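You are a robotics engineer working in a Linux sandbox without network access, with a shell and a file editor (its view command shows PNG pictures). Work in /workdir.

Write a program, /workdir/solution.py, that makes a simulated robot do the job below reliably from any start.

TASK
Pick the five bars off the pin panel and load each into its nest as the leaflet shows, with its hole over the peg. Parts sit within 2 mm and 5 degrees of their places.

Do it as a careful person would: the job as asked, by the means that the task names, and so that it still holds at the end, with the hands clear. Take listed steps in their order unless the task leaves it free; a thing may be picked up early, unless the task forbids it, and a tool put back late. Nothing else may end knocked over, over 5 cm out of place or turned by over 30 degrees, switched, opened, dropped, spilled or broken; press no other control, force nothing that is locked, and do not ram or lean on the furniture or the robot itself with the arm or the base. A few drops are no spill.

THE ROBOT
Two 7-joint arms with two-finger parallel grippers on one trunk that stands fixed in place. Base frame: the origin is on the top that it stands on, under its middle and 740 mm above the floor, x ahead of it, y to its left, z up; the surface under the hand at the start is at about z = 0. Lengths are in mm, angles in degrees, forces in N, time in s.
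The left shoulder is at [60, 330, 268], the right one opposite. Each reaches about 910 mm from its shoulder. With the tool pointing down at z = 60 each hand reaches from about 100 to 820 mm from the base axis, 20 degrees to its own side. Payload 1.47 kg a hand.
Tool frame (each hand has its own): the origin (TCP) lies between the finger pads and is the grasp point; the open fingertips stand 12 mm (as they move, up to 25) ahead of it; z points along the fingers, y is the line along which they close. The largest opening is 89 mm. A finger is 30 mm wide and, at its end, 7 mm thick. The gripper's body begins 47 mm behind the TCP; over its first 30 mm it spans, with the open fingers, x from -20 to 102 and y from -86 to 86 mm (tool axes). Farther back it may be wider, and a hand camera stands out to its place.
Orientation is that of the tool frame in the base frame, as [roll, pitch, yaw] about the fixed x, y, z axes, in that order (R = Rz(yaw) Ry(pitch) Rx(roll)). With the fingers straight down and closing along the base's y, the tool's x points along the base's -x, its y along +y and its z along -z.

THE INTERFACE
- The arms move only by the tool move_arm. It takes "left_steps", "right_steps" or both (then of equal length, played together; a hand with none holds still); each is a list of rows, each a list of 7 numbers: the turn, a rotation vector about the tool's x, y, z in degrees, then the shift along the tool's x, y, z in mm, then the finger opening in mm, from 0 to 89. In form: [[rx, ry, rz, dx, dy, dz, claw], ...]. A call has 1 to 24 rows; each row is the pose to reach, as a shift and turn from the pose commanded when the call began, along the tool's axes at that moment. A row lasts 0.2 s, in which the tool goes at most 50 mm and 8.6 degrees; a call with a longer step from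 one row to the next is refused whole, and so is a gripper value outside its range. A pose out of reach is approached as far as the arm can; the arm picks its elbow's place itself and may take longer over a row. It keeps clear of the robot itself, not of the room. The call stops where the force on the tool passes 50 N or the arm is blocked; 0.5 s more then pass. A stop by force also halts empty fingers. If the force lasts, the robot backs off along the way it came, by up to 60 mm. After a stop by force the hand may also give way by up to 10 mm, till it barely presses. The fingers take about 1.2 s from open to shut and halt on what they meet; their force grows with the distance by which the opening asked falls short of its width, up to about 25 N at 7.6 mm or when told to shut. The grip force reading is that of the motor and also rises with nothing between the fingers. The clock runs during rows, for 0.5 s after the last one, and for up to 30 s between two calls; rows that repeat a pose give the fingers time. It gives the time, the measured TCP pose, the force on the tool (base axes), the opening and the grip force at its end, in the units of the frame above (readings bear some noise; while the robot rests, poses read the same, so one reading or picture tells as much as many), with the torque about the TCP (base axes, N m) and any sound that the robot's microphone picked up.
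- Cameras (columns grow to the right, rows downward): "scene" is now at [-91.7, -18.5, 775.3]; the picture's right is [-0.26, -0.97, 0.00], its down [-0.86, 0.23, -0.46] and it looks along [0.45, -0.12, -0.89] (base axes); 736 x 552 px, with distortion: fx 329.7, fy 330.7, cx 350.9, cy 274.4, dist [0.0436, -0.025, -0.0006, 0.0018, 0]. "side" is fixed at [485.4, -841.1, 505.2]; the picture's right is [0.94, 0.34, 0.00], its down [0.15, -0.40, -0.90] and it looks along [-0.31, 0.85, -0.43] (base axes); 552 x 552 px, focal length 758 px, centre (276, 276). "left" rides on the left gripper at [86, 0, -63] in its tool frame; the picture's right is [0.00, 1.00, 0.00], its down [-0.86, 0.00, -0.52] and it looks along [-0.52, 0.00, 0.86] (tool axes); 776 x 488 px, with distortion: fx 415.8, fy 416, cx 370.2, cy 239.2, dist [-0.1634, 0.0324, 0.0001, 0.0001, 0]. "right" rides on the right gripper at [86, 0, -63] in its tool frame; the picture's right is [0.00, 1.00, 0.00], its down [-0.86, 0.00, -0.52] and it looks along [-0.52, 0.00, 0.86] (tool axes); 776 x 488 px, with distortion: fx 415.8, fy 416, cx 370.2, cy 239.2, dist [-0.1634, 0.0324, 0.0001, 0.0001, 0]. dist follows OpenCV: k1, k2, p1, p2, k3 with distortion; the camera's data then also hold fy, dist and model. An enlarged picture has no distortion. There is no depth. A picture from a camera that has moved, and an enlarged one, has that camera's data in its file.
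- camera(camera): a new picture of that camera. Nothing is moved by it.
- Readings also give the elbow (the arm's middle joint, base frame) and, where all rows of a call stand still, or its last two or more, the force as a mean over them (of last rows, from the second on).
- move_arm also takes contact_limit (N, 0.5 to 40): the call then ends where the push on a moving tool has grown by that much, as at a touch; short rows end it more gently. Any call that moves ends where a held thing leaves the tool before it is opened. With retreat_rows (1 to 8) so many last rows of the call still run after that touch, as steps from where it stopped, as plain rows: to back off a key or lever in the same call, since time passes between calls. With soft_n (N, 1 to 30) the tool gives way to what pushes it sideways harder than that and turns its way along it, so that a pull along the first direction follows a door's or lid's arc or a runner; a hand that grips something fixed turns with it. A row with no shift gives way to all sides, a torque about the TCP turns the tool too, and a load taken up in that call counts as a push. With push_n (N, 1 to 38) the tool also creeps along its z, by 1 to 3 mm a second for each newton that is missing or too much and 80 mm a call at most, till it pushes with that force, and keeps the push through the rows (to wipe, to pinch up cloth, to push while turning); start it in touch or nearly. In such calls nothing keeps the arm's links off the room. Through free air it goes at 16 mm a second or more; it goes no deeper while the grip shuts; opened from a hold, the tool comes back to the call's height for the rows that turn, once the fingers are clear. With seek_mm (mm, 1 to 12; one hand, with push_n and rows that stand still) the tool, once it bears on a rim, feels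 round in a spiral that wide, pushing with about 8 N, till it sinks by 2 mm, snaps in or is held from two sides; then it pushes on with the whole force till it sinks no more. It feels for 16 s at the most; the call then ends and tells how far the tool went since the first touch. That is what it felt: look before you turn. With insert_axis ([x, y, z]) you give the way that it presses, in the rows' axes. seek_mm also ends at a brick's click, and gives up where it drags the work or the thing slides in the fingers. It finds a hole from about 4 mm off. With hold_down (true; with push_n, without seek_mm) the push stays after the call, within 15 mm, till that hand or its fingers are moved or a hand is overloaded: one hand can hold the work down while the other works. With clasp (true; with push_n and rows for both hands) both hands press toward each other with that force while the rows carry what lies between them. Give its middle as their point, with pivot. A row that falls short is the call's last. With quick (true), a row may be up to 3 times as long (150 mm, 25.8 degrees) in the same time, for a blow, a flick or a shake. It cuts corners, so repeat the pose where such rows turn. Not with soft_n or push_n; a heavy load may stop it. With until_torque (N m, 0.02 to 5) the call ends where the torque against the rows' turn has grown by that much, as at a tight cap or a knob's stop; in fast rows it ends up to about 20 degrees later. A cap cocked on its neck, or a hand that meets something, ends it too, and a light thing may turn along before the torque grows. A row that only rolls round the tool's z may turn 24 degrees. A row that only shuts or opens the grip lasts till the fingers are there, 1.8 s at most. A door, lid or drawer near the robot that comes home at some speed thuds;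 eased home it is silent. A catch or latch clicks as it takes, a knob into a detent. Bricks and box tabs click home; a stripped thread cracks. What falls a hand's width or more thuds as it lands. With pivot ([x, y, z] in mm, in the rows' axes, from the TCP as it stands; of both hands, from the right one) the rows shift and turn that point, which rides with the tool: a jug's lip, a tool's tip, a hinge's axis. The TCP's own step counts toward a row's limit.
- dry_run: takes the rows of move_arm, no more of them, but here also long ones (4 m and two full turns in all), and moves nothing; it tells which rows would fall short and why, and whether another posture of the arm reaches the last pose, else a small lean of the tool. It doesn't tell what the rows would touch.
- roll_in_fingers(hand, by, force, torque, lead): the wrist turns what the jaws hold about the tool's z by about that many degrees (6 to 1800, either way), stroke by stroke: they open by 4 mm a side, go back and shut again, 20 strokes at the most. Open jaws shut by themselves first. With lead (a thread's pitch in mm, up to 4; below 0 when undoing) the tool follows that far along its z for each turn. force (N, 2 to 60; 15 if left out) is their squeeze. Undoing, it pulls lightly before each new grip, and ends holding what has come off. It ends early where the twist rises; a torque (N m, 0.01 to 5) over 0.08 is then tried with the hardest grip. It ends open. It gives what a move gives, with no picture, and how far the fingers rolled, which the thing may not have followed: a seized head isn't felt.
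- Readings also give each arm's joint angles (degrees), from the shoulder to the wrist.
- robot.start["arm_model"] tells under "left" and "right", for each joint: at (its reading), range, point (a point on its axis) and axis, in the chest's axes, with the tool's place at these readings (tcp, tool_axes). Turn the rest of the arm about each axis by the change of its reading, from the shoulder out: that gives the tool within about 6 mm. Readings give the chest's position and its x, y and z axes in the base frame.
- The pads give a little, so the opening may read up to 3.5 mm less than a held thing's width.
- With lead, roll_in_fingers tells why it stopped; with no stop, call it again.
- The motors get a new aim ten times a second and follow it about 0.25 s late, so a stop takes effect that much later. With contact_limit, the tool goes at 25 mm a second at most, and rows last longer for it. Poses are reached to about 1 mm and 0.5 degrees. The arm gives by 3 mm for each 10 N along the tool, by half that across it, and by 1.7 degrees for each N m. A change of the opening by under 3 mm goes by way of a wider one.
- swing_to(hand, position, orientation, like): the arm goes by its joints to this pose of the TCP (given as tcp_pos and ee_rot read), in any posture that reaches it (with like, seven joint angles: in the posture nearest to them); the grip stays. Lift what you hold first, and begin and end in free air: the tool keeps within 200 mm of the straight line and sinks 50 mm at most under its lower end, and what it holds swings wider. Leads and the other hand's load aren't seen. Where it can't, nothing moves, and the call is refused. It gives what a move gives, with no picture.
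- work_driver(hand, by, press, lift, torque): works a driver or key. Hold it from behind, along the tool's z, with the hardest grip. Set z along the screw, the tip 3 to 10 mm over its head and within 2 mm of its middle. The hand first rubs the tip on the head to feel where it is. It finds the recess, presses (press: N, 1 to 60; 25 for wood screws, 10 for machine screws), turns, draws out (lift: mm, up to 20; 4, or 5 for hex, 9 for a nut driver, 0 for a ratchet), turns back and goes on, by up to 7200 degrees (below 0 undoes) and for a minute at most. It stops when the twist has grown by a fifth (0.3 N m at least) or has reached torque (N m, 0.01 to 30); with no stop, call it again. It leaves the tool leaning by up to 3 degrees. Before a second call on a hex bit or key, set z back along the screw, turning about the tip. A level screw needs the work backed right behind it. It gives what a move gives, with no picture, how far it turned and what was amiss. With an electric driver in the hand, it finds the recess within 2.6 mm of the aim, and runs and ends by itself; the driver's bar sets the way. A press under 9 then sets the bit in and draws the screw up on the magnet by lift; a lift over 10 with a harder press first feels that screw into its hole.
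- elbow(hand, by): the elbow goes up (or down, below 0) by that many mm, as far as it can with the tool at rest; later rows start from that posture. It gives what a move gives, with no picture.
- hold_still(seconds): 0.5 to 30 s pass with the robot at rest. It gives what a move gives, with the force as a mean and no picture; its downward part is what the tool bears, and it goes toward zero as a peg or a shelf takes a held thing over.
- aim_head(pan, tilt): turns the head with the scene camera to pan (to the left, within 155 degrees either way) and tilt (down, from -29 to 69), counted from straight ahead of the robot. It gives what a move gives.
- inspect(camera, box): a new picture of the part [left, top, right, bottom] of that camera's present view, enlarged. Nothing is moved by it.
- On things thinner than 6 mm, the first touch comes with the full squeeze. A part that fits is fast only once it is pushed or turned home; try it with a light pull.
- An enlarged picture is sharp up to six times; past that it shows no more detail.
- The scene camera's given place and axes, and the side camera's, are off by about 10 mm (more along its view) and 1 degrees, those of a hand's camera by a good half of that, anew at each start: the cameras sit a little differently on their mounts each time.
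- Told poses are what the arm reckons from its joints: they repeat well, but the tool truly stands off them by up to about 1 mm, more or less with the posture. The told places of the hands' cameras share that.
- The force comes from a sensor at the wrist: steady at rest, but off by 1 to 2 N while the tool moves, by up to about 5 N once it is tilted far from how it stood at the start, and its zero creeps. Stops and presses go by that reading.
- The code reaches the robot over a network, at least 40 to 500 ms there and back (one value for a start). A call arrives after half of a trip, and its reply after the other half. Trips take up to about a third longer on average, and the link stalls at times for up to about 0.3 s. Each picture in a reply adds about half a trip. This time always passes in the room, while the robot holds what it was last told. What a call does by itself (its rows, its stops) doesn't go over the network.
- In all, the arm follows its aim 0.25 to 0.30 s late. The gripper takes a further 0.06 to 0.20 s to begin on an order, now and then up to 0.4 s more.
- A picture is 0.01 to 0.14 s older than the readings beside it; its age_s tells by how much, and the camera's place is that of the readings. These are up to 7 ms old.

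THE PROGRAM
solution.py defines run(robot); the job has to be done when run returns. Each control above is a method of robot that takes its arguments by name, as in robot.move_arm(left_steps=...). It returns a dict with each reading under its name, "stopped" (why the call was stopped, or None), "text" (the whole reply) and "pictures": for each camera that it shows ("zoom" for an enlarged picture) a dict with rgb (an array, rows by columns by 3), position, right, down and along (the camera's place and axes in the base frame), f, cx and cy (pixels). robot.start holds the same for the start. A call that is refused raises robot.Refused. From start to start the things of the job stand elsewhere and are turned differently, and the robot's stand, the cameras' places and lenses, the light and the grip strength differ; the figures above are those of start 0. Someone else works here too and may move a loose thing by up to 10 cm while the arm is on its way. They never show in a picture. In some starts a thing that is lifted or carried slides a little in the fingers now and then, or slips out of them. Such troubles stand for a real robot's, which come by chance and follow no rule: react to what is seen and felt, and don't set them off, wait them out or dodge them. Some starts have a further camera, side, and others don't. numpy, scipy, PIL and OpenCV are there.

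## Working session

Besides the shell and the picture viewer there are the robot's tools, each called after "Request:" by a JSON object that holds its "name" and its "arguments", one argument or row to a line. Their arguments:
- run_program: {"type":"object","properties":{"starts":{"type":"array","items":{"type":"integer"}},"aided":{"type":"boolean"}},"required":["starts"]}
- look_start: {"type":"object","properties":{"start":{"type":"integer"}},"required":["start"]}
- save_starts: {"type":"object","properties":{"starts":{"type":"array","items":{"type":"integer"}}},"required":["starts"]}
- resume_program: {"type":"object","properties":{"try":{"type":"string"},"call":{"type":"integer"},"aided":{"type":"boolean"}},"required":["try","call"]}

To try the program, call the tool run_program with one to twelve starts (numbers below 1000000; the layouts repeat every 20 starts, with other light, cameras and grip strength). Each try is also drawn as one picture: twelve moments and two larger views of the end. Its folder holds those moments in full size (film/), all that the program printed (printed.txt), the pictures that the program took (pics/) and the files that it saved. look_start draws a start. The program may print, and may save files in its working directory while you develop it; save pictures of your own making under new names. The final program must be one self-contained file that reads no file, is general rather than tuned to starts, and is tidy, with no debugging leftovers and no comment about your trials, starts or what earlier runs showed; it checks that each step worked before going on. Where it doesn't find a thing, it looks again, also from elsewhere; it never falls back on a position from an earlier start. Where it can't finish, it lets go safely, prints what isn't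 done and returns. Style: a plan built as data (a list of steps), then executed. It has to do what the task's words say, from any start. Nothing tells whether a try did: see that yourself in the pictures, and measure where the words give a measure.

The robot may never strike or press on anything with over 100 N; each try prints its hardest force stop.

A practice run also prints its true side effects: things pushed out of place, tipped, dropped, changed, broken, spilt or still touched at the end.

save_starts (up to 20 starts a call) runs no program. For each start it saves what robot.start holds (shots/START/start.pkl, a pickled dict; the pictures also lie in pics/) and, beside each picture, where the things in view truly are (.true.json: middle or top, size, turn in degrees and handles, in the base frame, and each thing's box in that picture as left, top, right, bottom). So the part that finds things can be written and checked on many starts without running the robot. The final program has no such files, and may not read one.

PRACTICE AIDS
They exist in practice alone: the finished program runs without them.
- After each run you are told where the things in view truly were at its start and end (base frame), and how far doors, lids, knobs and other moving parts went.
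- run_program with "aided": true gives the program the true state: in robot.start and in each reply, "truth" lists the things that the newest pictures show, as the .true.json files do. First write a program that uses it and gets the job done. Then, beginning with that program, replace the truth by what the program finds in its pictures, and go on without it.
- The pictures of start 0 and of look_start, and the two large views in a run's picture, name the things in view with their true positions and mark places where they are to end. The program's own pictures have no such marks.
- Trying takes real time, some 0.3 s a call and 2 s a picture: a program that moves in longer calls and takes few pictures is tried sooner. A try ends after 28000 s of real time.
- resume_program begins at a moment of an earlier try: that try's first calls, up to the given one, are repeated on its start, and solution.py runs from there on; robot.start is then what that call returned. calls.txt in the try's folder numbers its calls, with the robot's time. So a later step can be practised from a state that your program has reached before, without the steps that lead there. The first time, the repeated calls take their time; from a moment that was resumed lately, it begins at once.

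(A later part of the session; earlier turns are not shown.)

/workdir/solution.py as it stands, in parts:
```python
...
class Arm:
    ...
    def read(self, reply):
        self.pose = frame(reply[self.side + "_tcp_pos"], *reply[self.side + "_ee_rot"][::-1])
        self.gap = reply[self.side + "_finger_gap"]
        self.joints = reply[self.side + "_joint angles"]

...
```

```bash
cd /workdir && cat src/70_job.py dev/run_full.py dev/tail_rec.py
```

```text
# ---------------------------------------------------------------- the job

CARRY_HEIGHT, OVER_LEAFLET, SWING_HEIGHT = 112.0, 330.0, 360.0


LYING, FALLEN = (4, 2, 3, 1, 6, 3), (4, 2, 6, 6, 12, 3)
SLIDES = np.array([(x, 0, z, 0, pitch, 0) for x, z, pitch in product(range(-20, 21, 2), range(-8, 9, 2), range(-36, 37, 3))])


class Job:
    def __init__(self, robot):
        self.robot = robot
        self.arm, self.spare = Arm(robot, "right"), Arm(robot, "left")
        self.bench = Bench()
        self.plan, self.last_seen = {}, {}
        self.held, self.in_hand = None, None

    # -- looking

    def look(self, box=None, calibrating=False):
        """A picture of the hand camera, tied to the marks that it shows."""
        if box is None:
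            picture = self.robot.camera(camera="right")["pictures"]["right"]
        else:
            picture = self.robot.inspect(camera="right", box=[int(v) for v in box])["pictures"]["zoom"]
        view = View(picture)
        view.tool = view.told @ np.linalg.inv(CAMERA)
        view.tool[:3, 3] = self.arm.pose[:3, 3]
        view.pose = view.tool @ self.bench.mount
        view.mask_fingers(self.bench.mount, self.arm.gap)
        self.bench.tie(view, calibrating)
        return view

    def viewpoint(self, target, yaw, slant, distance):
        """Tool pose that shows the target clear of the fingers, along a line slant off the vertical."""
        pose = self.arm.eased(pointing_down(target, yaw, 20 - slant))
        for _ in range(2):
            in_view = put(pose @ CAMERA, distance * unit(np.array([0, -0.2, 1])))
            pose = self.arm.eased(frame(target - in_view) @ pose)
        return pose

    def look_at(self, target, yaw, slant, distance, **how):
        """Go where the target can be seen and take a picture; None if no such place is in reach."""
        for more_slant, farther in ((0, 0), (0, 50), (12, 50), (-12, 100)):
            if self.travel(self.viewpoint(target, yaw, slant + more_slant, distance + farther)):
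                return self.look(**how)
        return None

    # -- travelling

    def is_free(self, poses):
        opening = max(self.arm.gap, self.arm.opening)
        points = np.r_[hand_hull(opening), finger_ends(opening)]
        if self.held:
            points = np.r_[points, put(self.in_hand, BAR_HULL)]
        if "leaflet" not in self.bench.parts:
            return min(put(pose, points)[:, 2].min() for pose in poses) > SHEET_HEIGHT + 10
        return self.bench.headroom(poses, points, 6, self.held).min() > 4

    def routes(self, goal):
        """Ways to a pose: up, across with a turn, and down; the low and direct ones first."""
        start = self.arm.aim
        lowest = CARRY_HEIGHT if "leaflet" in self.bench.parts else OVER_LEAFLET
        middle = self.bench.parts["panel"][:3, 3] if "panel" in self.bench.parts else start[:3, 3]
        turn = self.arm.turn_to(goal)
        for floor in (lowest, lowest + 70, OVER_LEAFLET + 20):
            top, over = (raised(pose, max(0, floor - pose[2, 3])) for pose in (start, goal))
            ways = [[(over, turn)]]
            if abs(turn) > 40:
                for spot in (top[:3, 3], (*middle[:2], floor), over[:3, 3]):
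                    before, after = top.copy(), over.copy()
                    before[:3, 3] = after[:3, 3] = spot
                    ways.append([(before, 0), (after, turn), (over, 0)])
                ways.insert(1, ways.pop(0))
            for way in ways:
                across = [top]
                for pose, by in way:
                    if np.linalg.norm(between(across[-1], pose)) > 0.01 or by:
                        across += arc(across[-1], pose, by)
                across = [self.arm.eased(pose, min(1, k / 3, (len(across) - 1 - k) / 3)) for k, pose in enumerate(across)]
                if self.is_free(across):
                    yield across[int(floor <= start[2, 3]):] + [goal] * int(floor > goal[2, 3] or len(across) == 1)

    def travel(self, goal, then=()):
        """Go to a pose by a clear route from which the poses in then are in reach. False if there is none."""
        for tried, route in enumerate(self.routes(goal)):
            if self.arm.reaches(route + list(then)):
                self.go(route)
                return True
            if tried >= 7:
                break
        return False

    def go(self, poses, **options):
        """Move through poses. With a contact limit, tells whether a touch ended the move."""
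        stop = self.arm.move(poses, **options)
        if self.held and self.arm.gap < 4:
            self.lose()
        if stop and not ("contact_limit" in options and "as much as was asked" in stop):
            raise Setback(stop)
        return bool(stop)

    def rise(self, height=CARRY_HEIGHT):
        if self.arm.aim[2, 3] < height - 1:
            self.go([raised(self.arm.aim, height - self.arm.aim[2, 3])], step=12)

    def steer(self, tool, view):
        """What to tell the arm so that the tool truly comes to a pose, by how far off it is in this view."""
        return tool @ np.linalg.inv(small(view.slack)) @ np.linalg.inv(self.arm.pose) @ self.arm.aim

    # -- steps of the survey

    def find_panel(self):
        """Find the pin panel roughly with the head camera, turning the head if it is not in view."""
        picture = self.robot.start["pictures"]["scene"]
        for pan in (None, 0, -40, 40, -80, 80):
            if pan is not None:
                self.robot.aim_head(pan=pan, tilt=62)
                picture = self.robot.camera(camera="scene")["pictures"]["scene"]
            panel = find_parts(View(picture)).get("panel")
            if panel is not None:
                self.bench.parts["panel"] = panel
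                return
        raise Setback("the pin panel is not in view")

    def make_room(self):
        """Turn the mast's bracket square to the panel and park the left hand high and aside."""
        panel, spare = self.bench.parts["panel"], self.spare
        self.bench.head_pan = float(np.clip(heading(panel), -150, 150))
        self.robot.aim_head(pan=self.bench.head_pan, tilt=62)
        spots = [spare.base + (300 * np.cos(a), 300 * np.sin(a), 0) for a in np.radians(np.arange(30, -70, -5))]
        depth = max(300, local(panel, spare.aim[:3, 3])[0])
        spot = next((p for p in spots if local(panel, p)[0] < depth), spots[-1])
        lifted = raised(spare.aim, max(0, OVER_LEAFLET + 30 - spare.aim[2, 3]))
        parked = spare.aim.copy()
        parked[:3, 3] = (*spot[:2], 470)
        spare.move([lifted, parked], step=40)
        if spare.pose[2, 3] < OVER_LEAFLET:
            raise Setback("the left hand is still in the way")

    def unwind(self, pose):
        """Swing to a pose high over the bench, which leaves the arm in its plain elbow-up posture."""
        self.go([raised(self.arm.aim, max(0, SWING_HEIGHT - self.arm.aim[2, 3]))])
        return self.arm.swing(raised(pose, max(0, SWING_HEIGHT - pose[2, 3])))

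    def overview(self):
        """From above the leaflet's height, find the panel, the fixture and the leaflet."""
        bench, arm = self.bench, self.arm
        panel = bench.parts.pop("panel")
        arm.opening = WIDE_OPEN
        for x, y, lean in ((60, -150, 15), (60, -280, 15), (60, 0, 12), (120, -170, 5), (110, -400, 20), (60, 200, 12)):
            pose = arm.eased(arm.untwisted(pointing_down(put(panel, (x, y, SWING_HEIGHT)), heading(panel), lean)))
            if not (self.travel(pose) if bench.survey else self.unwind(pose)):
                continue
            view = self.look()
            for name, pose in find_parts(view).items():
                if is_new(name, pose, bench.parts):
                    bench.parts[name] = pose
            bench.tie(view, calibrating=True)
            if len(bench.parts) == len(PARTS):
                return
        missing = [name for name in PARTS if name not in bench.parts]
        bench.parts.setdefault("panel", panel)
        raise Setback("not found: " + ", ".join(missing))

    def read_leaflet(self):
        """Read from the leaflet's drawing which bar belongs in which nest."""
        bench, arm = self.bench, self.arm
        for x, y, lean in ((20, -70, 4), (0, -130, 0), (40, -10, 8)):
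            leaflet = bench.parts["leaflet"]
            if not self.travel(arm.eased(arm.untwisted(pointing_down(put(leaflet, (x, y, SWING_HEIGHT)), heading(leaflet), lean)))):
                continue
            view = self.look()
            bench.parts["leaflet"] = find_parts(view).get("leaflet", leaflet)
            if not bench.fit_leaflet(view):
                continue
            drawing = view.pixels(put(bench.parts["leaflet"] @ SHEET, lattice([0, 120], [0, -205], [0])))
            zoom = self.look(box=np.clip(np.r_[drawing.min(0), drawing.max(0)], 0, np.tile(view.size, 2)))
            zoom.pose = view.pose @ np.linalg.inv(view.told) @ zoom.told
            self.plan, self.leaflet_view = bench.read_plan(zoom), view
            if self.plan:
                bench.survey.append(view)
                return
        raise Setback("the leaflet could not be read")

    def calibrate(self):
        """See panel and fixture from both sides, which fixes their poses and the camera's mount."""
        bench = self.bench
        self.arm.opening = 22
        for name, side, y, slant in (("panel", 0, 0, 2), ("fixture", 0, 0, 4), ("fixture", 180, 0, 26),
                                     ("panel", 180, -55, 24), ("panel", 180, 55, 14)):
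            part = bench.parts[name]
            place = put(part, (-10, y, 30)), heading(part) + side, slant, 225
            if abs(self.arm.twist(self.viewpoint(*place))) < EASY_TWIST:
                self.look_at(*place, calibrating=True)
        if not (bench.spans("panel") and bench.spans("fixture")):
            raise Setback("the marks on the panel and the fixture could not be confirmed")
        bench.fit_leaflet(self.leaflet_view)

    def find_bars(self):
        """Find the five bars in the survey's pictures of the panel."""
        bench = self.bench
        panel = bench.parts["panel"]
        views = [view for view in bench.survey if view.pose[2, 3] < SWING_HEIGHT and view.shows(put(panel, [[0, 0, 30]]))[0]]
        grey = put(panel, PANEL.light)
        bench.white = np.median(np.concatenate([view.colours(grey)[view.shows(grey)] for view in views]), axis=0)
        bench.find_bars(views, panel[:3, 3], 170, [34], LYING)
        for colour in LOOKS:
            self.last_seen[colour] = bench.bars.get(colour, panel)[:3, 3]

    # -- keeping track of the bars

    def forget(self, colour):
        self.last_seen[colour] = self.bench.bars.pop(colour)[:3, 3]

    def lose(self):
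        colour, self.held = self.held, None
        self.last_seen[colour] = self.arm.pose[:3, 3]
        raise Setback(f"the {colour} bar has left the fingers")

    def search(self, colour):
        """Look for a bar round where it was last, then on the panel and fixture, then farther out."""
        bench, last = self.bench, self.last_seen[colour] * (1, 1, 0)
        spots = [last] + sorted((put(bench.parts[name], (0, y, 0)) for name in ("panel", "fixture") for y in (-80, 80)),
                                key=lambda spot: np.linalg.norm(spot - last))
        spots += [last + 150 * np.array([np.cos(a), np.sin(a), 0]) for a in np.radians(np.arange(0, 360, 60))]
        self.arm.opening = WIDE_OPEN
        for spot in spots:
            yaw = self.arm.bearing(frame(spot)) + 180
            places = [put(frame(spot, yaw), (0, side, 25)) for side in (-45, 45)]
            views = [view for place, slant in zip(places, (24, 12)) if (view := self.look_at(place, yaw, slant, 240))]
            if views:
                bench.find_bars(views, spot, 125, [6, 20, 34, 52], FALLEN)
            if colour in bench.bars:
                return
        raise Setback(f"the {colour} bar is not to be seen")

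    def refit(self, colour, views):
        """Measure a bar afresh where it is thought to be; if it is not there, it counts as missing."""
        bar = fit_bar(views, self.bench.bars[colour], (1.5, 1.2, 0.7, 1, 1, 1.2))
        if not is_bar(views, bar):
            self.forget(colour)
            raise Setback(f"the {colour} bar is not where it was")
        self.bench.bars[colour] = bar

    def look_in_hand(self):
        """A picture, from which it is measured how the bar sits between the fingers."""
        view = self.look()
        near = [view.from_tool(self.bench.mount)]
        bar = fit_bar(near, self.in_hand, (1.5, 0.4, 1, 0.7, 1.5, 0.5))
        if not is_bar(near, bar):
            bar = fit_bar(near, best_of(near, [self.in_hand], SLIDES, 1.2), (2, 0.4, 2, 0.7, 3, 0.5))
        if not is_bar(near, bar):
            raise Setback(f"the {self.held} bar cannot be made out in the fingers")
        self.in_hand = bar
        return view

    def is_seated(self, colour):
        if colour not in self.bench.bars:
            return False
        off = between(self.bench.nest(self.plan[colour]), self.bench.bars[colour])
        return np.all(np.abs(off) < (1.8, 1.6, 1.6, 6, 2.5, 2.5))

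    # -- handling

    def pick(self, colour):
        """Take a bar, measuring it twice on the way down. Returns where it is to go."""
        bench, arm, nest = self.bench, self.arm, self.bench.nest(self.plan[colour])
        transfer, views = choose_transfer(bench, arm, colour, nest), []
        for height in (58, 20, 0):
            if transfer is None:
                raise Blocked(f"the fingers have no room at the {colour} bar")
            tool = level(bench.bars[colour]) @ transfer.grasp
            arm.opening = transfer.opening
            if not views:
                if not self.travel(raised(tool, height), then=[tool]):
                    raise Blocked(f"the {colour} bar is out of reach")
            elif height:
                self.go([self.steer(raised(tool, height), views[-1])], step=10)
            else:
                break
            views.append(self.look())
            self.refit(colour, views)
            alike = GRASPS[:, 0, 0] * transfer.grasp[0, 0] > 0
            transfer = choose_transfer(bench, arm, colour, nest, GRASPS[alike])
        tool = self.steer(tool, views[-1])
        if self.go([raised(tool, 15), tool], step=1.5, contact_limit=5):
            if arm.pose[2, 3] > tool[2, 3] + 1.5:
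                self.forget(colour)
                raise Setback(f"the fingers met something beside the {colour} bar")
            self.go([raised(arm.aim, 1.0)])
        arm.grip(0)
        self.forget(colour)
        if not 10.5 < arm.gap < 14.5:
            raise Setback(f"the fingers closed to {arm.gap} mm on the {colour} bar")
        self.held, self.in_hand = colour, np.linalg.inv(transfer.grasp)
        self.go([raised(arm.aim, 16)], step=4)
        self.rise()
        return transfer.goal

    def room_to_let_go(self, goal):
        """The widest opening with which the fingers can let the held bar go at a goal, if any."""
        tool = (goal @ np.linalg.inv(self.in_hand))[None]
        return next((o for o in OPENINGS if usable(self.bench, self.arm, self.held, tool, o, 0.4)[0]), None)

    def place(self, goal):
        """Lower the held bar into a nest or a cradle, and let it go once it is down."""
        arm, colour = self.arm, self.held
        if not self.travel(raised(goal @ np.linalg.inv(self.in_hand), 42), then=[goal @ np.linalg.inv(self.in_hand)]):
            raise Setback(f"the place for the {colour} bar is out of reach")
        view = self.look_in_hand()
        for nudge in ((0, 0), (0, 0), (1, 0), (-1, 0), (0, 0.8), (0, -0.8)):
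            for _ in range(3):
                tool = goal @ np.linalg.inv(self.in_hand)
                self.go([self.steer(raised(tool, 14), view)], step=7)
                view = self.look_in_hand()
                if np.linalg.norm(between(tool, goal @ np.linalg.inv(self.in_hand))) < 2.5:
                    break
            opening = self.room_to_let_go(goal)
            if opening is None:
                raise Setback(f"the {colour} bar sits too far off in the fingers")
            tool = self.steer(goal @ frame((*nudge, 0)) @ np.linalg.inv(self.in_hand), view)
            self.go([raised(tool, 12), raised(tool, -2.5)], step=0.9, contact_limit=6)
            print('   down', between(tool, arm.pose), self.in_hand[:3, 3], view.slack)
            if arm.pose[2, 3] < tool[2, 3] + 1.5:
                self.let_go(goal, opening)
                return
            self.go([raised(arm.aim, 6)], step=4)
        raise Setback(f"the {colour} bar does not go down into its place")

    def let_go(self, expected, opening):
        """Open, rise, and measure where the bar has come to lie."""
        colour, self.held = self.held, None
        self.bench.bars[colour] = expected
        self.arm.grip(opening)
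        self.go([raised(self.arm.aim, 16)], step=4)
        self.rise(self.arm.aim[2, 3] + 34)
        self.refit(colour, [self.look()])

    def put_aside(self):
        """Set whatever is in the fingers down on the nearest bare spot of the bench, and rise."""
        arm = self.arm
        if self.held:
            self.rise()
            spots = sorted(lattice(*[np.arange(-240, 241, 20)] * 2, [0]), key=np.linalg.norm)
            tools = np.array([frame(spot - (0, 0, arm.aim[2, 3] - 30)) @ arm.aim for spot in spots])
            room = self.bench.headroom(tools, lattice(*[np.arange(-45, 46, 15)] * 2, [22]), 10) > 0
            for tool in tools[usable(self.bench, arm, None, raised(tools, 10), 40, 10, room)][:40:8]:
                if self.travel(raised(tool, 45), then=[tool]):
                    break
            self.go([raised(arm.aim, 20 - arm.aim[2, 3])], step=1.5, contact_limit=4)
            self.last_seen[self.held], self.held = arm.pose[:3, 3], None
        arm.grip(max(arm.opening, OPENINGS[0]))
        self.rise()

    def load(self, colour):
        """Bring a bar into its nest, by way of a cradle if it cannot be gripped well where it lies."""
        for _ in range(8):
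            try:
                if colour not in self.bench.bars:
                    self.search(colour)
                if self.is_seated(colour):
                    return
                self.place(self.pick(colour))
                print('  ', colour, between(self.bench.nest(self.plan[colour]), self.bench.bars[colour]))
            except Blocked:
                raise
            except Setback as setback:
                print(f"{setback}; trying again")
                self.put_aside()
        raise Setback(f"the {colour} bar is not in its nest")


def run(robot):
    j=Job(robot); j.find_panel(); j.make_room(); j.overview(); j.read_leaflet(); j.calibrate(); j.find_bars()
    print(j.plan, list(j.bench.bars))
    todo=sorted(j.plan,key=lambda c:-j.bench.bars[c][2,3] if c in j.bench.bars else 0)
    for c in todo:
        j.load(c)
    j.rise(200)


import pickle as _pk
_JOBS = []
_init = Job.__init__
def _new(self, robot): _JOBS.append(self); _init(self, robot)
Job.__init__ = _new
class _Rec:
    def __init__(s, r): s._r = r; s.start = r.start; s.Refused = r.Refused; s.log = [('start', {}, s._pack(r.start))]; s.nd = 0
    def _pack(s, o):
        o = dict(o)
        o['pictures'] = {k: {**p, 'rgb': cv2.imencode('.png', p['rgb'])[1]} for k, p in o.get('pictures', {}).items()}
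        if _JOBS and hasattr(_JOBS[0], 'bench'):
            b = _JOBS[0].bench; o['bench'] = dict(parts=dict(b.parts), bars=dict(b.bars), mount=b.mount_error.copy(), held=getattr(_JOBS[0], 'held', None), in_hand=getattr(_JOBS[0], 'in_hand', None))
        return o
    def __getattr__(s, n):
        def f(**kw):
            try: o = getattr(s._r, n)(**kw)
            except s.Refused as e:
                s.log.append((n, kw, str(e))); print('   [refused]', n, str(e)[:150]); raise
            s.log.append((n, kw, s._pack(o)))
            if n == 'dry_run' and 'every row' not in o['text']:
                s.nd += 1
                if s.nd < 3: print('   [dry %d]' % (len(s.log) - 1), o['text'][o['text'].find('('):][:110].replace('(1 is at the shoulder)',''))
            elif n != 'dry_run': s.nd = 0
            if o.get('stopped') and 'as much as was asked' not in o['stopped']: print('   [stop %d]' % (len(s.log) - 1), o['stopped'][:200])
            return o
        return f
_run = run
def run(robot):
    global _R
    _R = r = _Rec(robot)
    np.set_printoptions(precision=2, suppress=True, linewidth=170)
    try: _run(r)
    finally:
        r.log.append(('end', {}, r._pack({})))
        _pk.dump(r.log, open('log.pkl', 'wb'))
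```

```bash
cd /workdir && cat src/[0-9]*.py dev/run_full.py dev/tail_rec.py > solution.py && python -c "import ast;ast.parse(open('solution.py').read())" && cat dev/lib.py dev/rep.py dev/lm.py dev/t11.py dev/t9.py dev/j.py
```

```text
import glob,types,sys,pickle,json,numpy as np,cv2
src=''.join(open(f).read() for f in sorted(glob.glob('/workdir/src/[0-9]*.py')))
open('/workdir/dev/S.py','w').write(src)
import S
from S import *
np.set_printoptions(precision=2,suppress=True,linewidth=170)
def load(path):
    p=json.load(open(path.replace('.png','.json')))
    p['rgb']=cv2.imread(path)[...,::-1].copy(); return p
def xyy(T): return None if T is None else np.round([T[0,3],T[1,3],heading(T)],1).tolist()
from lib import *
def unpack(p): return {**p,'rgb':cv2.imdecode(p['rgb'],1)}
def get_log(run): return pickle.load(open(f'/workdir/runs/{run}/log.pkl','rb'))
def views(run,only=None,tie=True):
    log=get_log(run); b=Bench(); end=log[-1][2].get('bench')
    if end: b.parts=dict(end['parts']); b.mount_error=end['mount']
    out={}; last=None
    for k,(n,kw,o) in enumerate(log):
        if isinstance(o,str): continue
        if 'right_tcp_pos' in o and n!='dry_run': last=o
        if n in('camera','inspect') and kw['camera']=='right' and (only is None or k in only):
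            v=View(unpack(list(o['pictures'].values())[0]))
            v.tool=v.told@np.linalg.inv(CAMERA); v.tool[:3,3]=last['right_tcp_pos']
            v.pose=v.tool@b.mount; v.mask_fingers(b.mount,last['right_finger_gap']); v.kind=n; v.rec=o; v.gap=last['right_finger_gap']
            if tie and end: b.tie(v)
            out[k]=v
    return b,out,log
def truth(start):
    t={}
    for cam in('scene','right','left','side'):
        try: th=json.load(open(f'/workdir/shots/{start%20}/pics/000_{cam}.true.json'))['things']
        except FileNotFoundError: continue
        for x in th: t[x['name'].replace('drilled ','').replace(' bar','')]=x
    return t
import sys,pickle,cv2,numpy as np
# lm.py run out cols scale [indices]
log=pickle.load(open(f'/workdir/runs/{sys.argv[1]}/log.pkl','rb'))
want=[int(a) for a in sys.argv[5:]]
ims=[]
for k,(n,kw,o) in enumerate(log):
    if n in('camera','inspect') and (not want or k in want):
        for c,p in o['pictures'].items():
            i=cv2.imdecode(p['rgb'],1)[...,::-1].copy()
            sc=float(sys.argv[4])*776/i.shape[1]
            i=cv2.resize(i,None,fx=sc,fy=sc,interpolation=cv2.INTER_AREA if sc<1 else cv2.INTER_CUBIC)
            cv2.putText(i,str(k),(4,16),0,0.55,(0,255,255),2); ims.append(i)
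cols=int(sys.argv[3])
H=max(i.shape[0] for i in ims); W=max(i.shape[1] for i in ims)
m=np.zeros(((len(ims)+cols-1)//cols*H,cols*W,3),np.uint8)
for k,i in enumerate(ims): m[k//cols*H:k//cols*H+i.shape[0],k%cols*W:k%cols*W+i.shape[1]]=i
cv2.imwrite(sys.argv[2],m); print(m.shape)
from rep import *
import glob,os,time
class FA(Arm):
    def __init__(s): s.base=np.array([60.,-330,268])
plan=dict(brass=0,black=1,blue=2,steel=3,red=4)
for r in sys.argv[1:] or [os.path.basename(r) for r in sorted(glob.glob('/workdir/runs/009_*'))]:
    b,vs,log=views(r); P=b.parts['panel']; b.head_pan=heading(P)
    vv=[v for v in vs.values() if v.kind=='camera' and v.pose[2,3]<330 and v.shows(P[:3,3][None]+[0,0,30])[0]]; L=put(P,PANEL.light)
    b.white=np.median(np.concatenate([v.colours(L)[v.shows(L)] for v in vv]),axis=0)
    t=time.time(); b.find_bars(vv,P[:3,3],170,[34],LYING); print(r,len(b.bars),round(time.time()-t,1), [b.read_plan(v) for v in vs.values() if v.kind=='inspect'])
    for c in sorted(b.bars,key=lambda c:-b.bars[c][2,3]):
        t=time.time(); N=b.nest(plan[c]); tr=choose_transfer(b,FA(),c,N); t=time.time()-t
        if tr is None: print('   ',c,'NONE',round(t,1)); continue
        tip=put(tr.grasp,[0,0,fingertip(13)]); 
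        print('   ',c,f'{t:.1f}s z {b.bars[c][2,3]:.1f} along {tip[0]:.1f} depth {3-tip[2]:.1f} lean {np.degrees(np.arcsin(tr.grasp[0,2])):.0f} facing {tool_yaw(tr.grasp):.0f} open {tr.opening}','nest' if tr.goal is N else local(P,tr.goal[:3,3]))
        b.bars[c]=N
from rep import *
import glob,os,time
def tpose(x): return frame(x['centre'],x['yaw']+90)
def draw(v,bar,img,sc,off):
    w=edge_weights(v,bar)
    for pts,ww in zip(EDGE_POINTS,w):
        if ww>0:
            for p in (v.pixels(put(bar,pts))-off+0.5)*sc-0.5: cv2.circle(img,tuple(np.rint(p).astype(int)),0,(0,255,0),-1)
def crop(v,bar,sc=3,R=(34,82)):
    c=np.rint(v.pixels(bar[:3,3])).astype(int); off=c-R
    im=cv2.getRectSubPix(v.rgb,(2*R[0]+1,2*R[1]+1),tuple(map(float,c)))[...,::-1].astype(np.uint8)
    im=cv2.resize(im,None,fx=sc,fy=sc,interpolation=cv2.INTER_CUBIC); draw(v,bar,im,sc,off); return im
if __name__=='__main__':
  runs=sys.argv[1:] or [os.path.basename(r) for r in sorted(glob.glob('/workdir/runs/009_*'))]
  for r in runs:
    b,vs,log=views(r); s=int(r.split('start')[1]); TT=truth(s); T={n:tpose(x) for n,x in TT.items() if n!='leaflet'}
    P=b.parts['panel']
    vv=[v for v in vs.values() if v.kind=='camera' and v.pose[2,3]<330 and v.shows(P[:3,3][None]+[0,0,30])[0]]
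    g=sorted([g for v in vv for g in bar_guesses(v,put(P,(0,0,34)),170)],key=lambda g:-g[0])
    done=[]; ims=[]; print(r)
    for sc,p in g:
        if any(np.all(np.abs(local(q,p[:3,3])[:2])<(40,9)) for q in done): continue
        if len(done)>=8: break
        t=time.time()
        p=p@fit_bar(vv,[p]*len(vv),(4,2,3,2,6,3),rims=False)
        hs=np.array([hole_signs(v,p) for v in vv]); h=np.nansum(np.log(hs[:,0]/hs[:,1]))
        if h<0: p=p@HALF_TURN
        p=p@fit_bar(vv,[p]*len(vv),(1,1,1,1.5,2,1)); t=time.time()-t
        done.append(p)
        n=min(T,key=lambda n:np.linalg.norm((T[n]-p)[:2,3])); d=between(T[n],p); ok=np.hypot(*d[:2])<6
        col=np.array([face_colour(v,p) for v in vv]); white=np.array([np.median(v.colours(put(P,PANEL.light))[v.shows(put(P,PANEL.light))],axis=0) for v in vv])
        print(f'  {n if ok else "--":6s}{sc:.1f} {t:.1f}s',d if ok else '',TT[n]['tilt'],'sup',np.array([support(v,p)[0] for v in vv]),f'hole {abs(h)/len(vv):.1f}',np.log(col[:,0]/col[:,1]),np.log(col[:,2]/col[:,1]),col.mean(1)/white.mean(1))
        if ok: ims.append(np.vstack([crop(v,p) for v in vv]))
    cv2.imwrite('a.png',np.hstack(ims))
import sys,pickle,numpy as np
np.set_printoptions(precision=1,suppress=True,linewidth=200)
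for r in sys.argv[1:]:
    log=pickle.load(open(f'/workdir/runs/{r}/log.pkl','rb'))
    print('==',r); nd=0
    for k,(n,kw,o) in enumerate(log):
        if isinstance(o,str): print(k,n,o); continue
        if n=='dry_run':
            nd+=1
            if nd<3 and 'every' not in o['text']: print(k,o['text'][:420])
        elif 'right_tcp_pos' in o and (n=='start' or 'right_steps' in kw or n=='swing_to'):
            nd=0; print(k,n,o['right_tcp_pos'],o['right_ee_rot'],o['right_joint angles'],o['right_elbow'])
```

Request:
{"name": "run_program", "arguments": {
  "starts": [0,1]
}}

```text
start 0: the program crashed; ended at 388 s after 229 calls; force stops 0; side effects: none; picture: runs/010_start0/film.png
truly, at the start (base frame, mm): drilled brass bar middle [209.0, 98.0, 27.0], turned 87.0 degrees; drilled black bar middle [205.0, 195.0, 34.0], turned -90.0 degrees; drilled blue bar middle [205.0, -45.0, 34.0], turned -90.0 degrees; drilled steel bar middle [205.0, 135.0, 34.0], turned 90.0 degrees; drilled red bar middle [201.0, 37.0, 27.0], turned 90.0 degrees; leaflet middle [521.0, -167.0, 133.0], turned -96.0 degrees
truly, at the end (base frame, mm): drilled brass bar middle [209.0, 98.0, 27.0], turned 87.0 degrees; drilled black bar middle [332.0, -175.0, 3.0], turned -90.0 degrees; drilled blue bar middle [208.0, -275.0, 49.0], turned -90.0 degrees; drilled steel bar middle [208.0, -335.0, 49.0], turned -90.0 degrees; drilled red bar middle [201.0, 37.0, 27.0], turned 90.0 degrees; leaflet middle [521.0, -167.0, 133.0], turned -96.0 degrees
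own [ 1.17 -0.25 -0.18 -0.1   0.13 -0.1 ] [-1.06  0.15 18.04] [-0.38  0.11 -0.11  0.04 -0.01 -0.02]
   steel [ 0.34  0.44  1.14 -0.03  0.79  0.03]
   [dry 63] (row 13: the arm would meet the robot's body; short by 0.0 mm and 4.0 degrees; another posture of the arm reac
   down [-0.13  0.27  0.19 -0.07 -0.28 -0.17] [-2.31 -0.02 17.91] [-0.16 -0.09 -0.21  0.04  0.01 -0.02]
   black [-1.28  0.22  0.48 -0.11 -2.78  0.6 ]
   down [ 0.87 -0.14 -9.1  -0.15  0.27  0.27] [ 1.71  0.01 17.99] [-0.03 -0.46 -0.14  0.04  0.02 -0.02]
   down [ 1.4  -0.41 -1.53  0.17 -0.42 -0.33] [ 1.35  0.02 18.13] [ 0.27 -0.11 -0.28  0.04  0.01 -0.01]
   down [-0.54  0.62 -8.86 -0.12  0.03  0.22] [ 1.2   0.01 18.27] [ 0.03 -0.12 -0.22  0.05  0.02 -0.02]
   down [ 0.61 -0.4  -1.15  0.04  0.01  0.05] [ 1.53  0.02 18.04] [ 0.07 -0.33 -0.25  0.05  0.02 -0.02]
   black [-1.57 -0.2   0.81  0.14 -2.53 -0.16]
   down [ 0.06 -0.14 -9.18 -0.21 -0.2   0.03] [ 0.53  0.05 18.14] [ 0.23 -0.2  -0.23  0.04  0.03 -0.01]
   down [ 0.67  0.06 -8.2   0.32  0.19  0.08] [ 0.14  0.05 18.34] [ 0.11 -0.21 -0.14  0.04  0.02 -0.02]
   down [ 0.64 -0.14 -8.6  -0.25 -0.16  0.05] [ 0.01  0.06 18.45] [ 0.09 -0.4  -0.16  0.06  0.02 -0.02]
   down [ 0.06  0.21 -1.91  0.27  0.21 -0.15] [ 0.32  0.2  18.22] [ 0.17 -0.21 -0.12  0.05  0.03 -0.02]
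   down [ 0.41 -0.33 -9.46  0.08 -0.01  0.18] [ 1.28  0.29 17.16] [ 0.23 -0.27  0.04  0.07  0.02 -0.01]
   down [ 0.24  0.73 -9.93 -0.33  0.09 -0.31] [ 1.3   0.22 17.24] [ 0.06 -0.28 -0.29  0.07  0.02 -0.01]
the black bar does not go down into its place; trying again
the black bar is not where it was; trying again
the black bar is not where it was; trying again
   down [ 0.47 -0.12 -9.86 -0.13 -0.27  0.2 ] [ 3.54  0.28 22.69] [ 0.12 -0.3   0.15  0.06  0.02  0.  ]
the black bar sits too far off in the fingers; trying again
Traceback (most recent call last):
  File "solution.py", line 1278, in run
    try: _run(r)
         ~~~~^^^
  File "solution.py", line 1243, in run
    j.load(c)
    ~~~~~~^^^
  File "solution.py", line 1228, in load
    self.place(self.pick(colour))
               ~~~~~~~~~^^^^^^^^
  File "solution.py", line 1136, in pick
    raise Blocked(f"the fingers have no room at the {colour} bar")
<run_path>.Blocked: the fingers have no room at the black bar

start 1: the program crashed; ended at 211 s after 121 calls; force stops 0; side effects: none; picture: runs/010_start1/film.png
truly, at the start (base frame, mm): drilled brass bar middle [161.0, -158.0, 34.0], turned 135.0 degrees; drilled black bar middle [102.0, -79.0, 27.0], turned -43.0 degrees; drilled blue bar middle [247.0, -240.0, 34.0], turned -45.0 degrees; drilled steel bar middle [120.0, -113.0, 34.0], turned 135.0 degrees; drilled red bar middle [222.0, -212.0, 27.0], turned 136.0 degrees; leaflet middle [427.0, -114.0, 133.0], turned -49.0 degrees
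truly, at the end (base frame, mm): drilled brass bar middle [328.0, -316.0, 49.0], turned -45.0 degrees; drilled black bar middle [102.0, -79.0, 27.0], turned -43.0 degrees; drilled blue bar middle [412.0, -401.0, 49.0], turned -45.0 degrees; drilled steel bar middle [557.0, -383.0, 3.0], turned -45.0 degrees; drilled red bar middle [222.0, -212.0, 27.0], turned 136.0 degrees; leaflet middle [427.0, -114.0, 133.0], turned -49.0 degrees
{'red': np.int64(4), 'brass': np.int64(0), 'blue': np.int64(2), 'black': np.int64(1), 'steel': np.int64(3)} ['red', 'brass', 'blue', 'black', 'steel']
   down [ 0.33 -0.06 -0.6   0.11  0.38  0.02] [-0.52  0.27 17.68] [-0.04  0.33  0.24  0.04  0.   -0.  ]
   blue [-0.43 -0.33  0.59  0.51  1.28  0.58]
out of reach; trying again
   down [-0.03  0.2  -1.29  0.17  0.29  0.08] [ 0.5   0.38 16.69] [ 0.28 -0.29  0.01  0.01 -0.03 -0.04]
   brass [-0.05 -0.25  0.47  0.01  0.14 -0.24]
   down [-1.43 -0.34 -8.65  0.23 -0.2   0.1 ] [ 0.75  0.31 17.35] [ 0.28 -0.37  0.03  0.01  0.02  0.01]
   down [ 1.46  0.83 -2.41 -0.02  0.3  -0.01] [ 0.89  0.29 17.21] [-0.18 -0.23 -0.16 -0.01  0.01  0.02]
   down [-1.04 -0.47 -9.77 -0.05 -0.15 -0.3 ] [ 0.97  0.23 17.12] [ 0.32 -0.38  0.09  0.01  0.02  0.01]
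   down [ 0.34 -0.01 -2.78 -0.07  0.13  0.05] [ 1.04  0.29 17.03] [ 0.21 -0.33 -0.11 -0.01  0.03  0.01]
   down [ 0.74 -0.14 -3.01 -0.06 -0.09  0.26] [ 1.07  0.29 16.99] [ 0.27 -0.32 -0.08 -0.    0.03  0.02]
   down [-1.31 -0.52 -8.99  0.08 -0.47 -0.34] [ 1.1   0.26 16.97] [ 0.01 -0.28  0.27  0.01  0.02  0.01]
the steel bar does not go down into its place; trying again
Traceback (most recent call last):
  File "solution.py", line 1278, in run
    try: _run(r)
         ~~~~^^^
  File "solution.py", line 1243, in run
    j.load(c)
    ~~~~~~^^^
  File "solution.py", line 1228, in load
    self.place(self.pick(colour))
               ~~~~~~~~~^^^^^^^^
  File "solution.py", line 1136, in pick
    raise Blocked(f"the fingers have no room at the {colour} bar")
<run_path>.Blocked: the fingers have no room at the steel bar
```

```bash
cd /workdir && ls runs | tail -5 && cat runs/010_start0/printed.txt | head -20; cat runs/010_start1/printed.txt | head; ls runs/010_start0
```

```text
009_start3
009_start6
009_start9
010_start0
010_start1
{'red': np.int64(4), 'brass': np.int64(0), 'blue': np.int64(2), 'black': np.int64(1), 'steel': np.int64(3)} ['red', 'brass', 'blue', 'black', 'steel']
   down [-0.81 -0.03  0.23  0.26 -0.26  0.06] [-1.28  0.05 18.06] [-0.36  0.14  0.03 -0.01 -0.01 -0.01]
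   blue [ 0.27 -0.03  0.81  0.03  0.76 -0.05]
   down [ 1.17 -0.25 -0.18 -0.1   0.13 -0.1 ] [-1.06  0.15 18.04] [-0.38  0.11 -0.11  0.04 -0.01 -0.02]
   steel [ 0.34  0.44  1.14 -0.03  0.79  0.03]
   [dry 63] (row 13: the arm would meet the robot's body; short by 0.0 mm and 4.0 degrees; another posture of the arm reac
   down [-0.13  0.27  0.19 -0.07 -0.28 -0.17] [-2.31 -0.02 17.91] [-0.16 -0.09 -0.21  0.04  0.01 -0.02]
   black [-1.28  0.22  0.48 -0.11 -2.78  0.6 ]
   down [ 0.87 -0.14 -9.1  -0.15  0.27  0.27] [ 1.71  0.01 17.99] [-0.03 -0.46 -0.14  0.04  0.02 -0.02]
   down [ 1.4  -0.41 -1.53  0.17 -0.42 -0.33] [ 1.35  0.02 18.13] [ 0.27 -0.11 -0.28  0.04  0.01 -0.01]
   down [-0.54  0.62 -8.86 -0.12  0.03  0.22] [ 1.2   0.01 18.27] [ 0.03 -0.12 -0.22  0.05  0.02 -0.02]
   down [ 0.61 -0.4  -1.15  0.04  0.01  0.05] [ 1.53  0.02 18.04] [ 0.07 -0.33 -0.25  0.05  0.02 -0.02]
   black [-1.57 -0.2   0.81  0.14 -2.53 -0.16]
   down [ 0.06 -0.14 -9.18 -0.21 -0.2   0.03] [ 0.53  0.05 18.14] [ 0.23 -0.2  -0.23  0.04  0.03 -0.01]
   down [ 0.67  0.06 -8.2   0.32  0.19  0.08] [ 0.14  0.05 18.34] [ 0.11 -0.21 -0.14  0.04  0.02 -0.02]
   down [ 0.64 -0.14 -8.6  -0.25 -0.16  0.05] [ 0.01  0.06 18.45] [ 0.09 -0.4  -0.16  0.06  0.02 -0.02]
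   down [ 0.06  0.21 -1.91  0.27  0.21 -0.15] [ 0.32  0.2  18.22] [ 0.17 -0.21 -0.12  0.05  0.03 -0.02]
   down [ 0.41 -0.33 -9.46  0.08 -0.01  0.18] [ 1.28  0.29 17.16] [ 0.23 -0.27  0.04  0.07  0.02 -0.01]
   down [ 0.24  0.73 -9.93 -0.33  0.09 -0.31] [ 1.3   0.22 17.24] [ 0.06 -0.28 -0.29  0.07  0.02 -0.01]
the black bar does not go down into its place; trying again
{'red': np.int64(4), 'brass': np.int64(0), 'blue': np.int64(2), 'black': np.int64(1), 'steel': np.int64(3)} ['red', 'brass', 'blue', 'black', 'steel']
   down [ 0.33 -0.06 -0.6   0.11  0.38  0.02] [-0.52  0.27 17.68] [-0.04  0.33  0.24  0.04  0.   -0.  ]
   blue [-0.43 -0.33  0.59  0.51  1.28  0.58]
out of reach; trying again
   down [-0.03  0.2  -1.29  0.17  0.29  0.08] [ 0.5   0.38 16.69] [ 0.28 -0.29  0.01  0.01 -0.03 -0.04]
   brass [-0.05 -0.25  0.47  0.01  0.14 -0.24]
   down [-1.43 -0.34 -8.65  0.23 -0.2   0.1 ] [ 0.75  0.31 17.35] [ 0.28 -0.37  0.03  0.01  0.02  0.01]
   down [ 1.46  0.83 -2.41 -0.02  0.3  -0.01] [ 0.89  0.29 17.21] [-0.18 -0.23 -0.16 -0.01  0.01  0.02]
   down [-1.04 -0.47 -9.77 -0.05 -0.15 -0.3 ] [ 0.97  0.23 17.12] [ 0.32 -0.38  0.09  0.01  0.02  0.01]
   down [ 0.34 -0.01 -2.78 -0.07  0.13  0.05] [ 1.04  0.29 17.03] [ 0.21 -0.33 -0.11 -0.01  0.03  0.01]
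calls.txt
film
film.png
log.pkl
pics
printed.txt
solution.py
```

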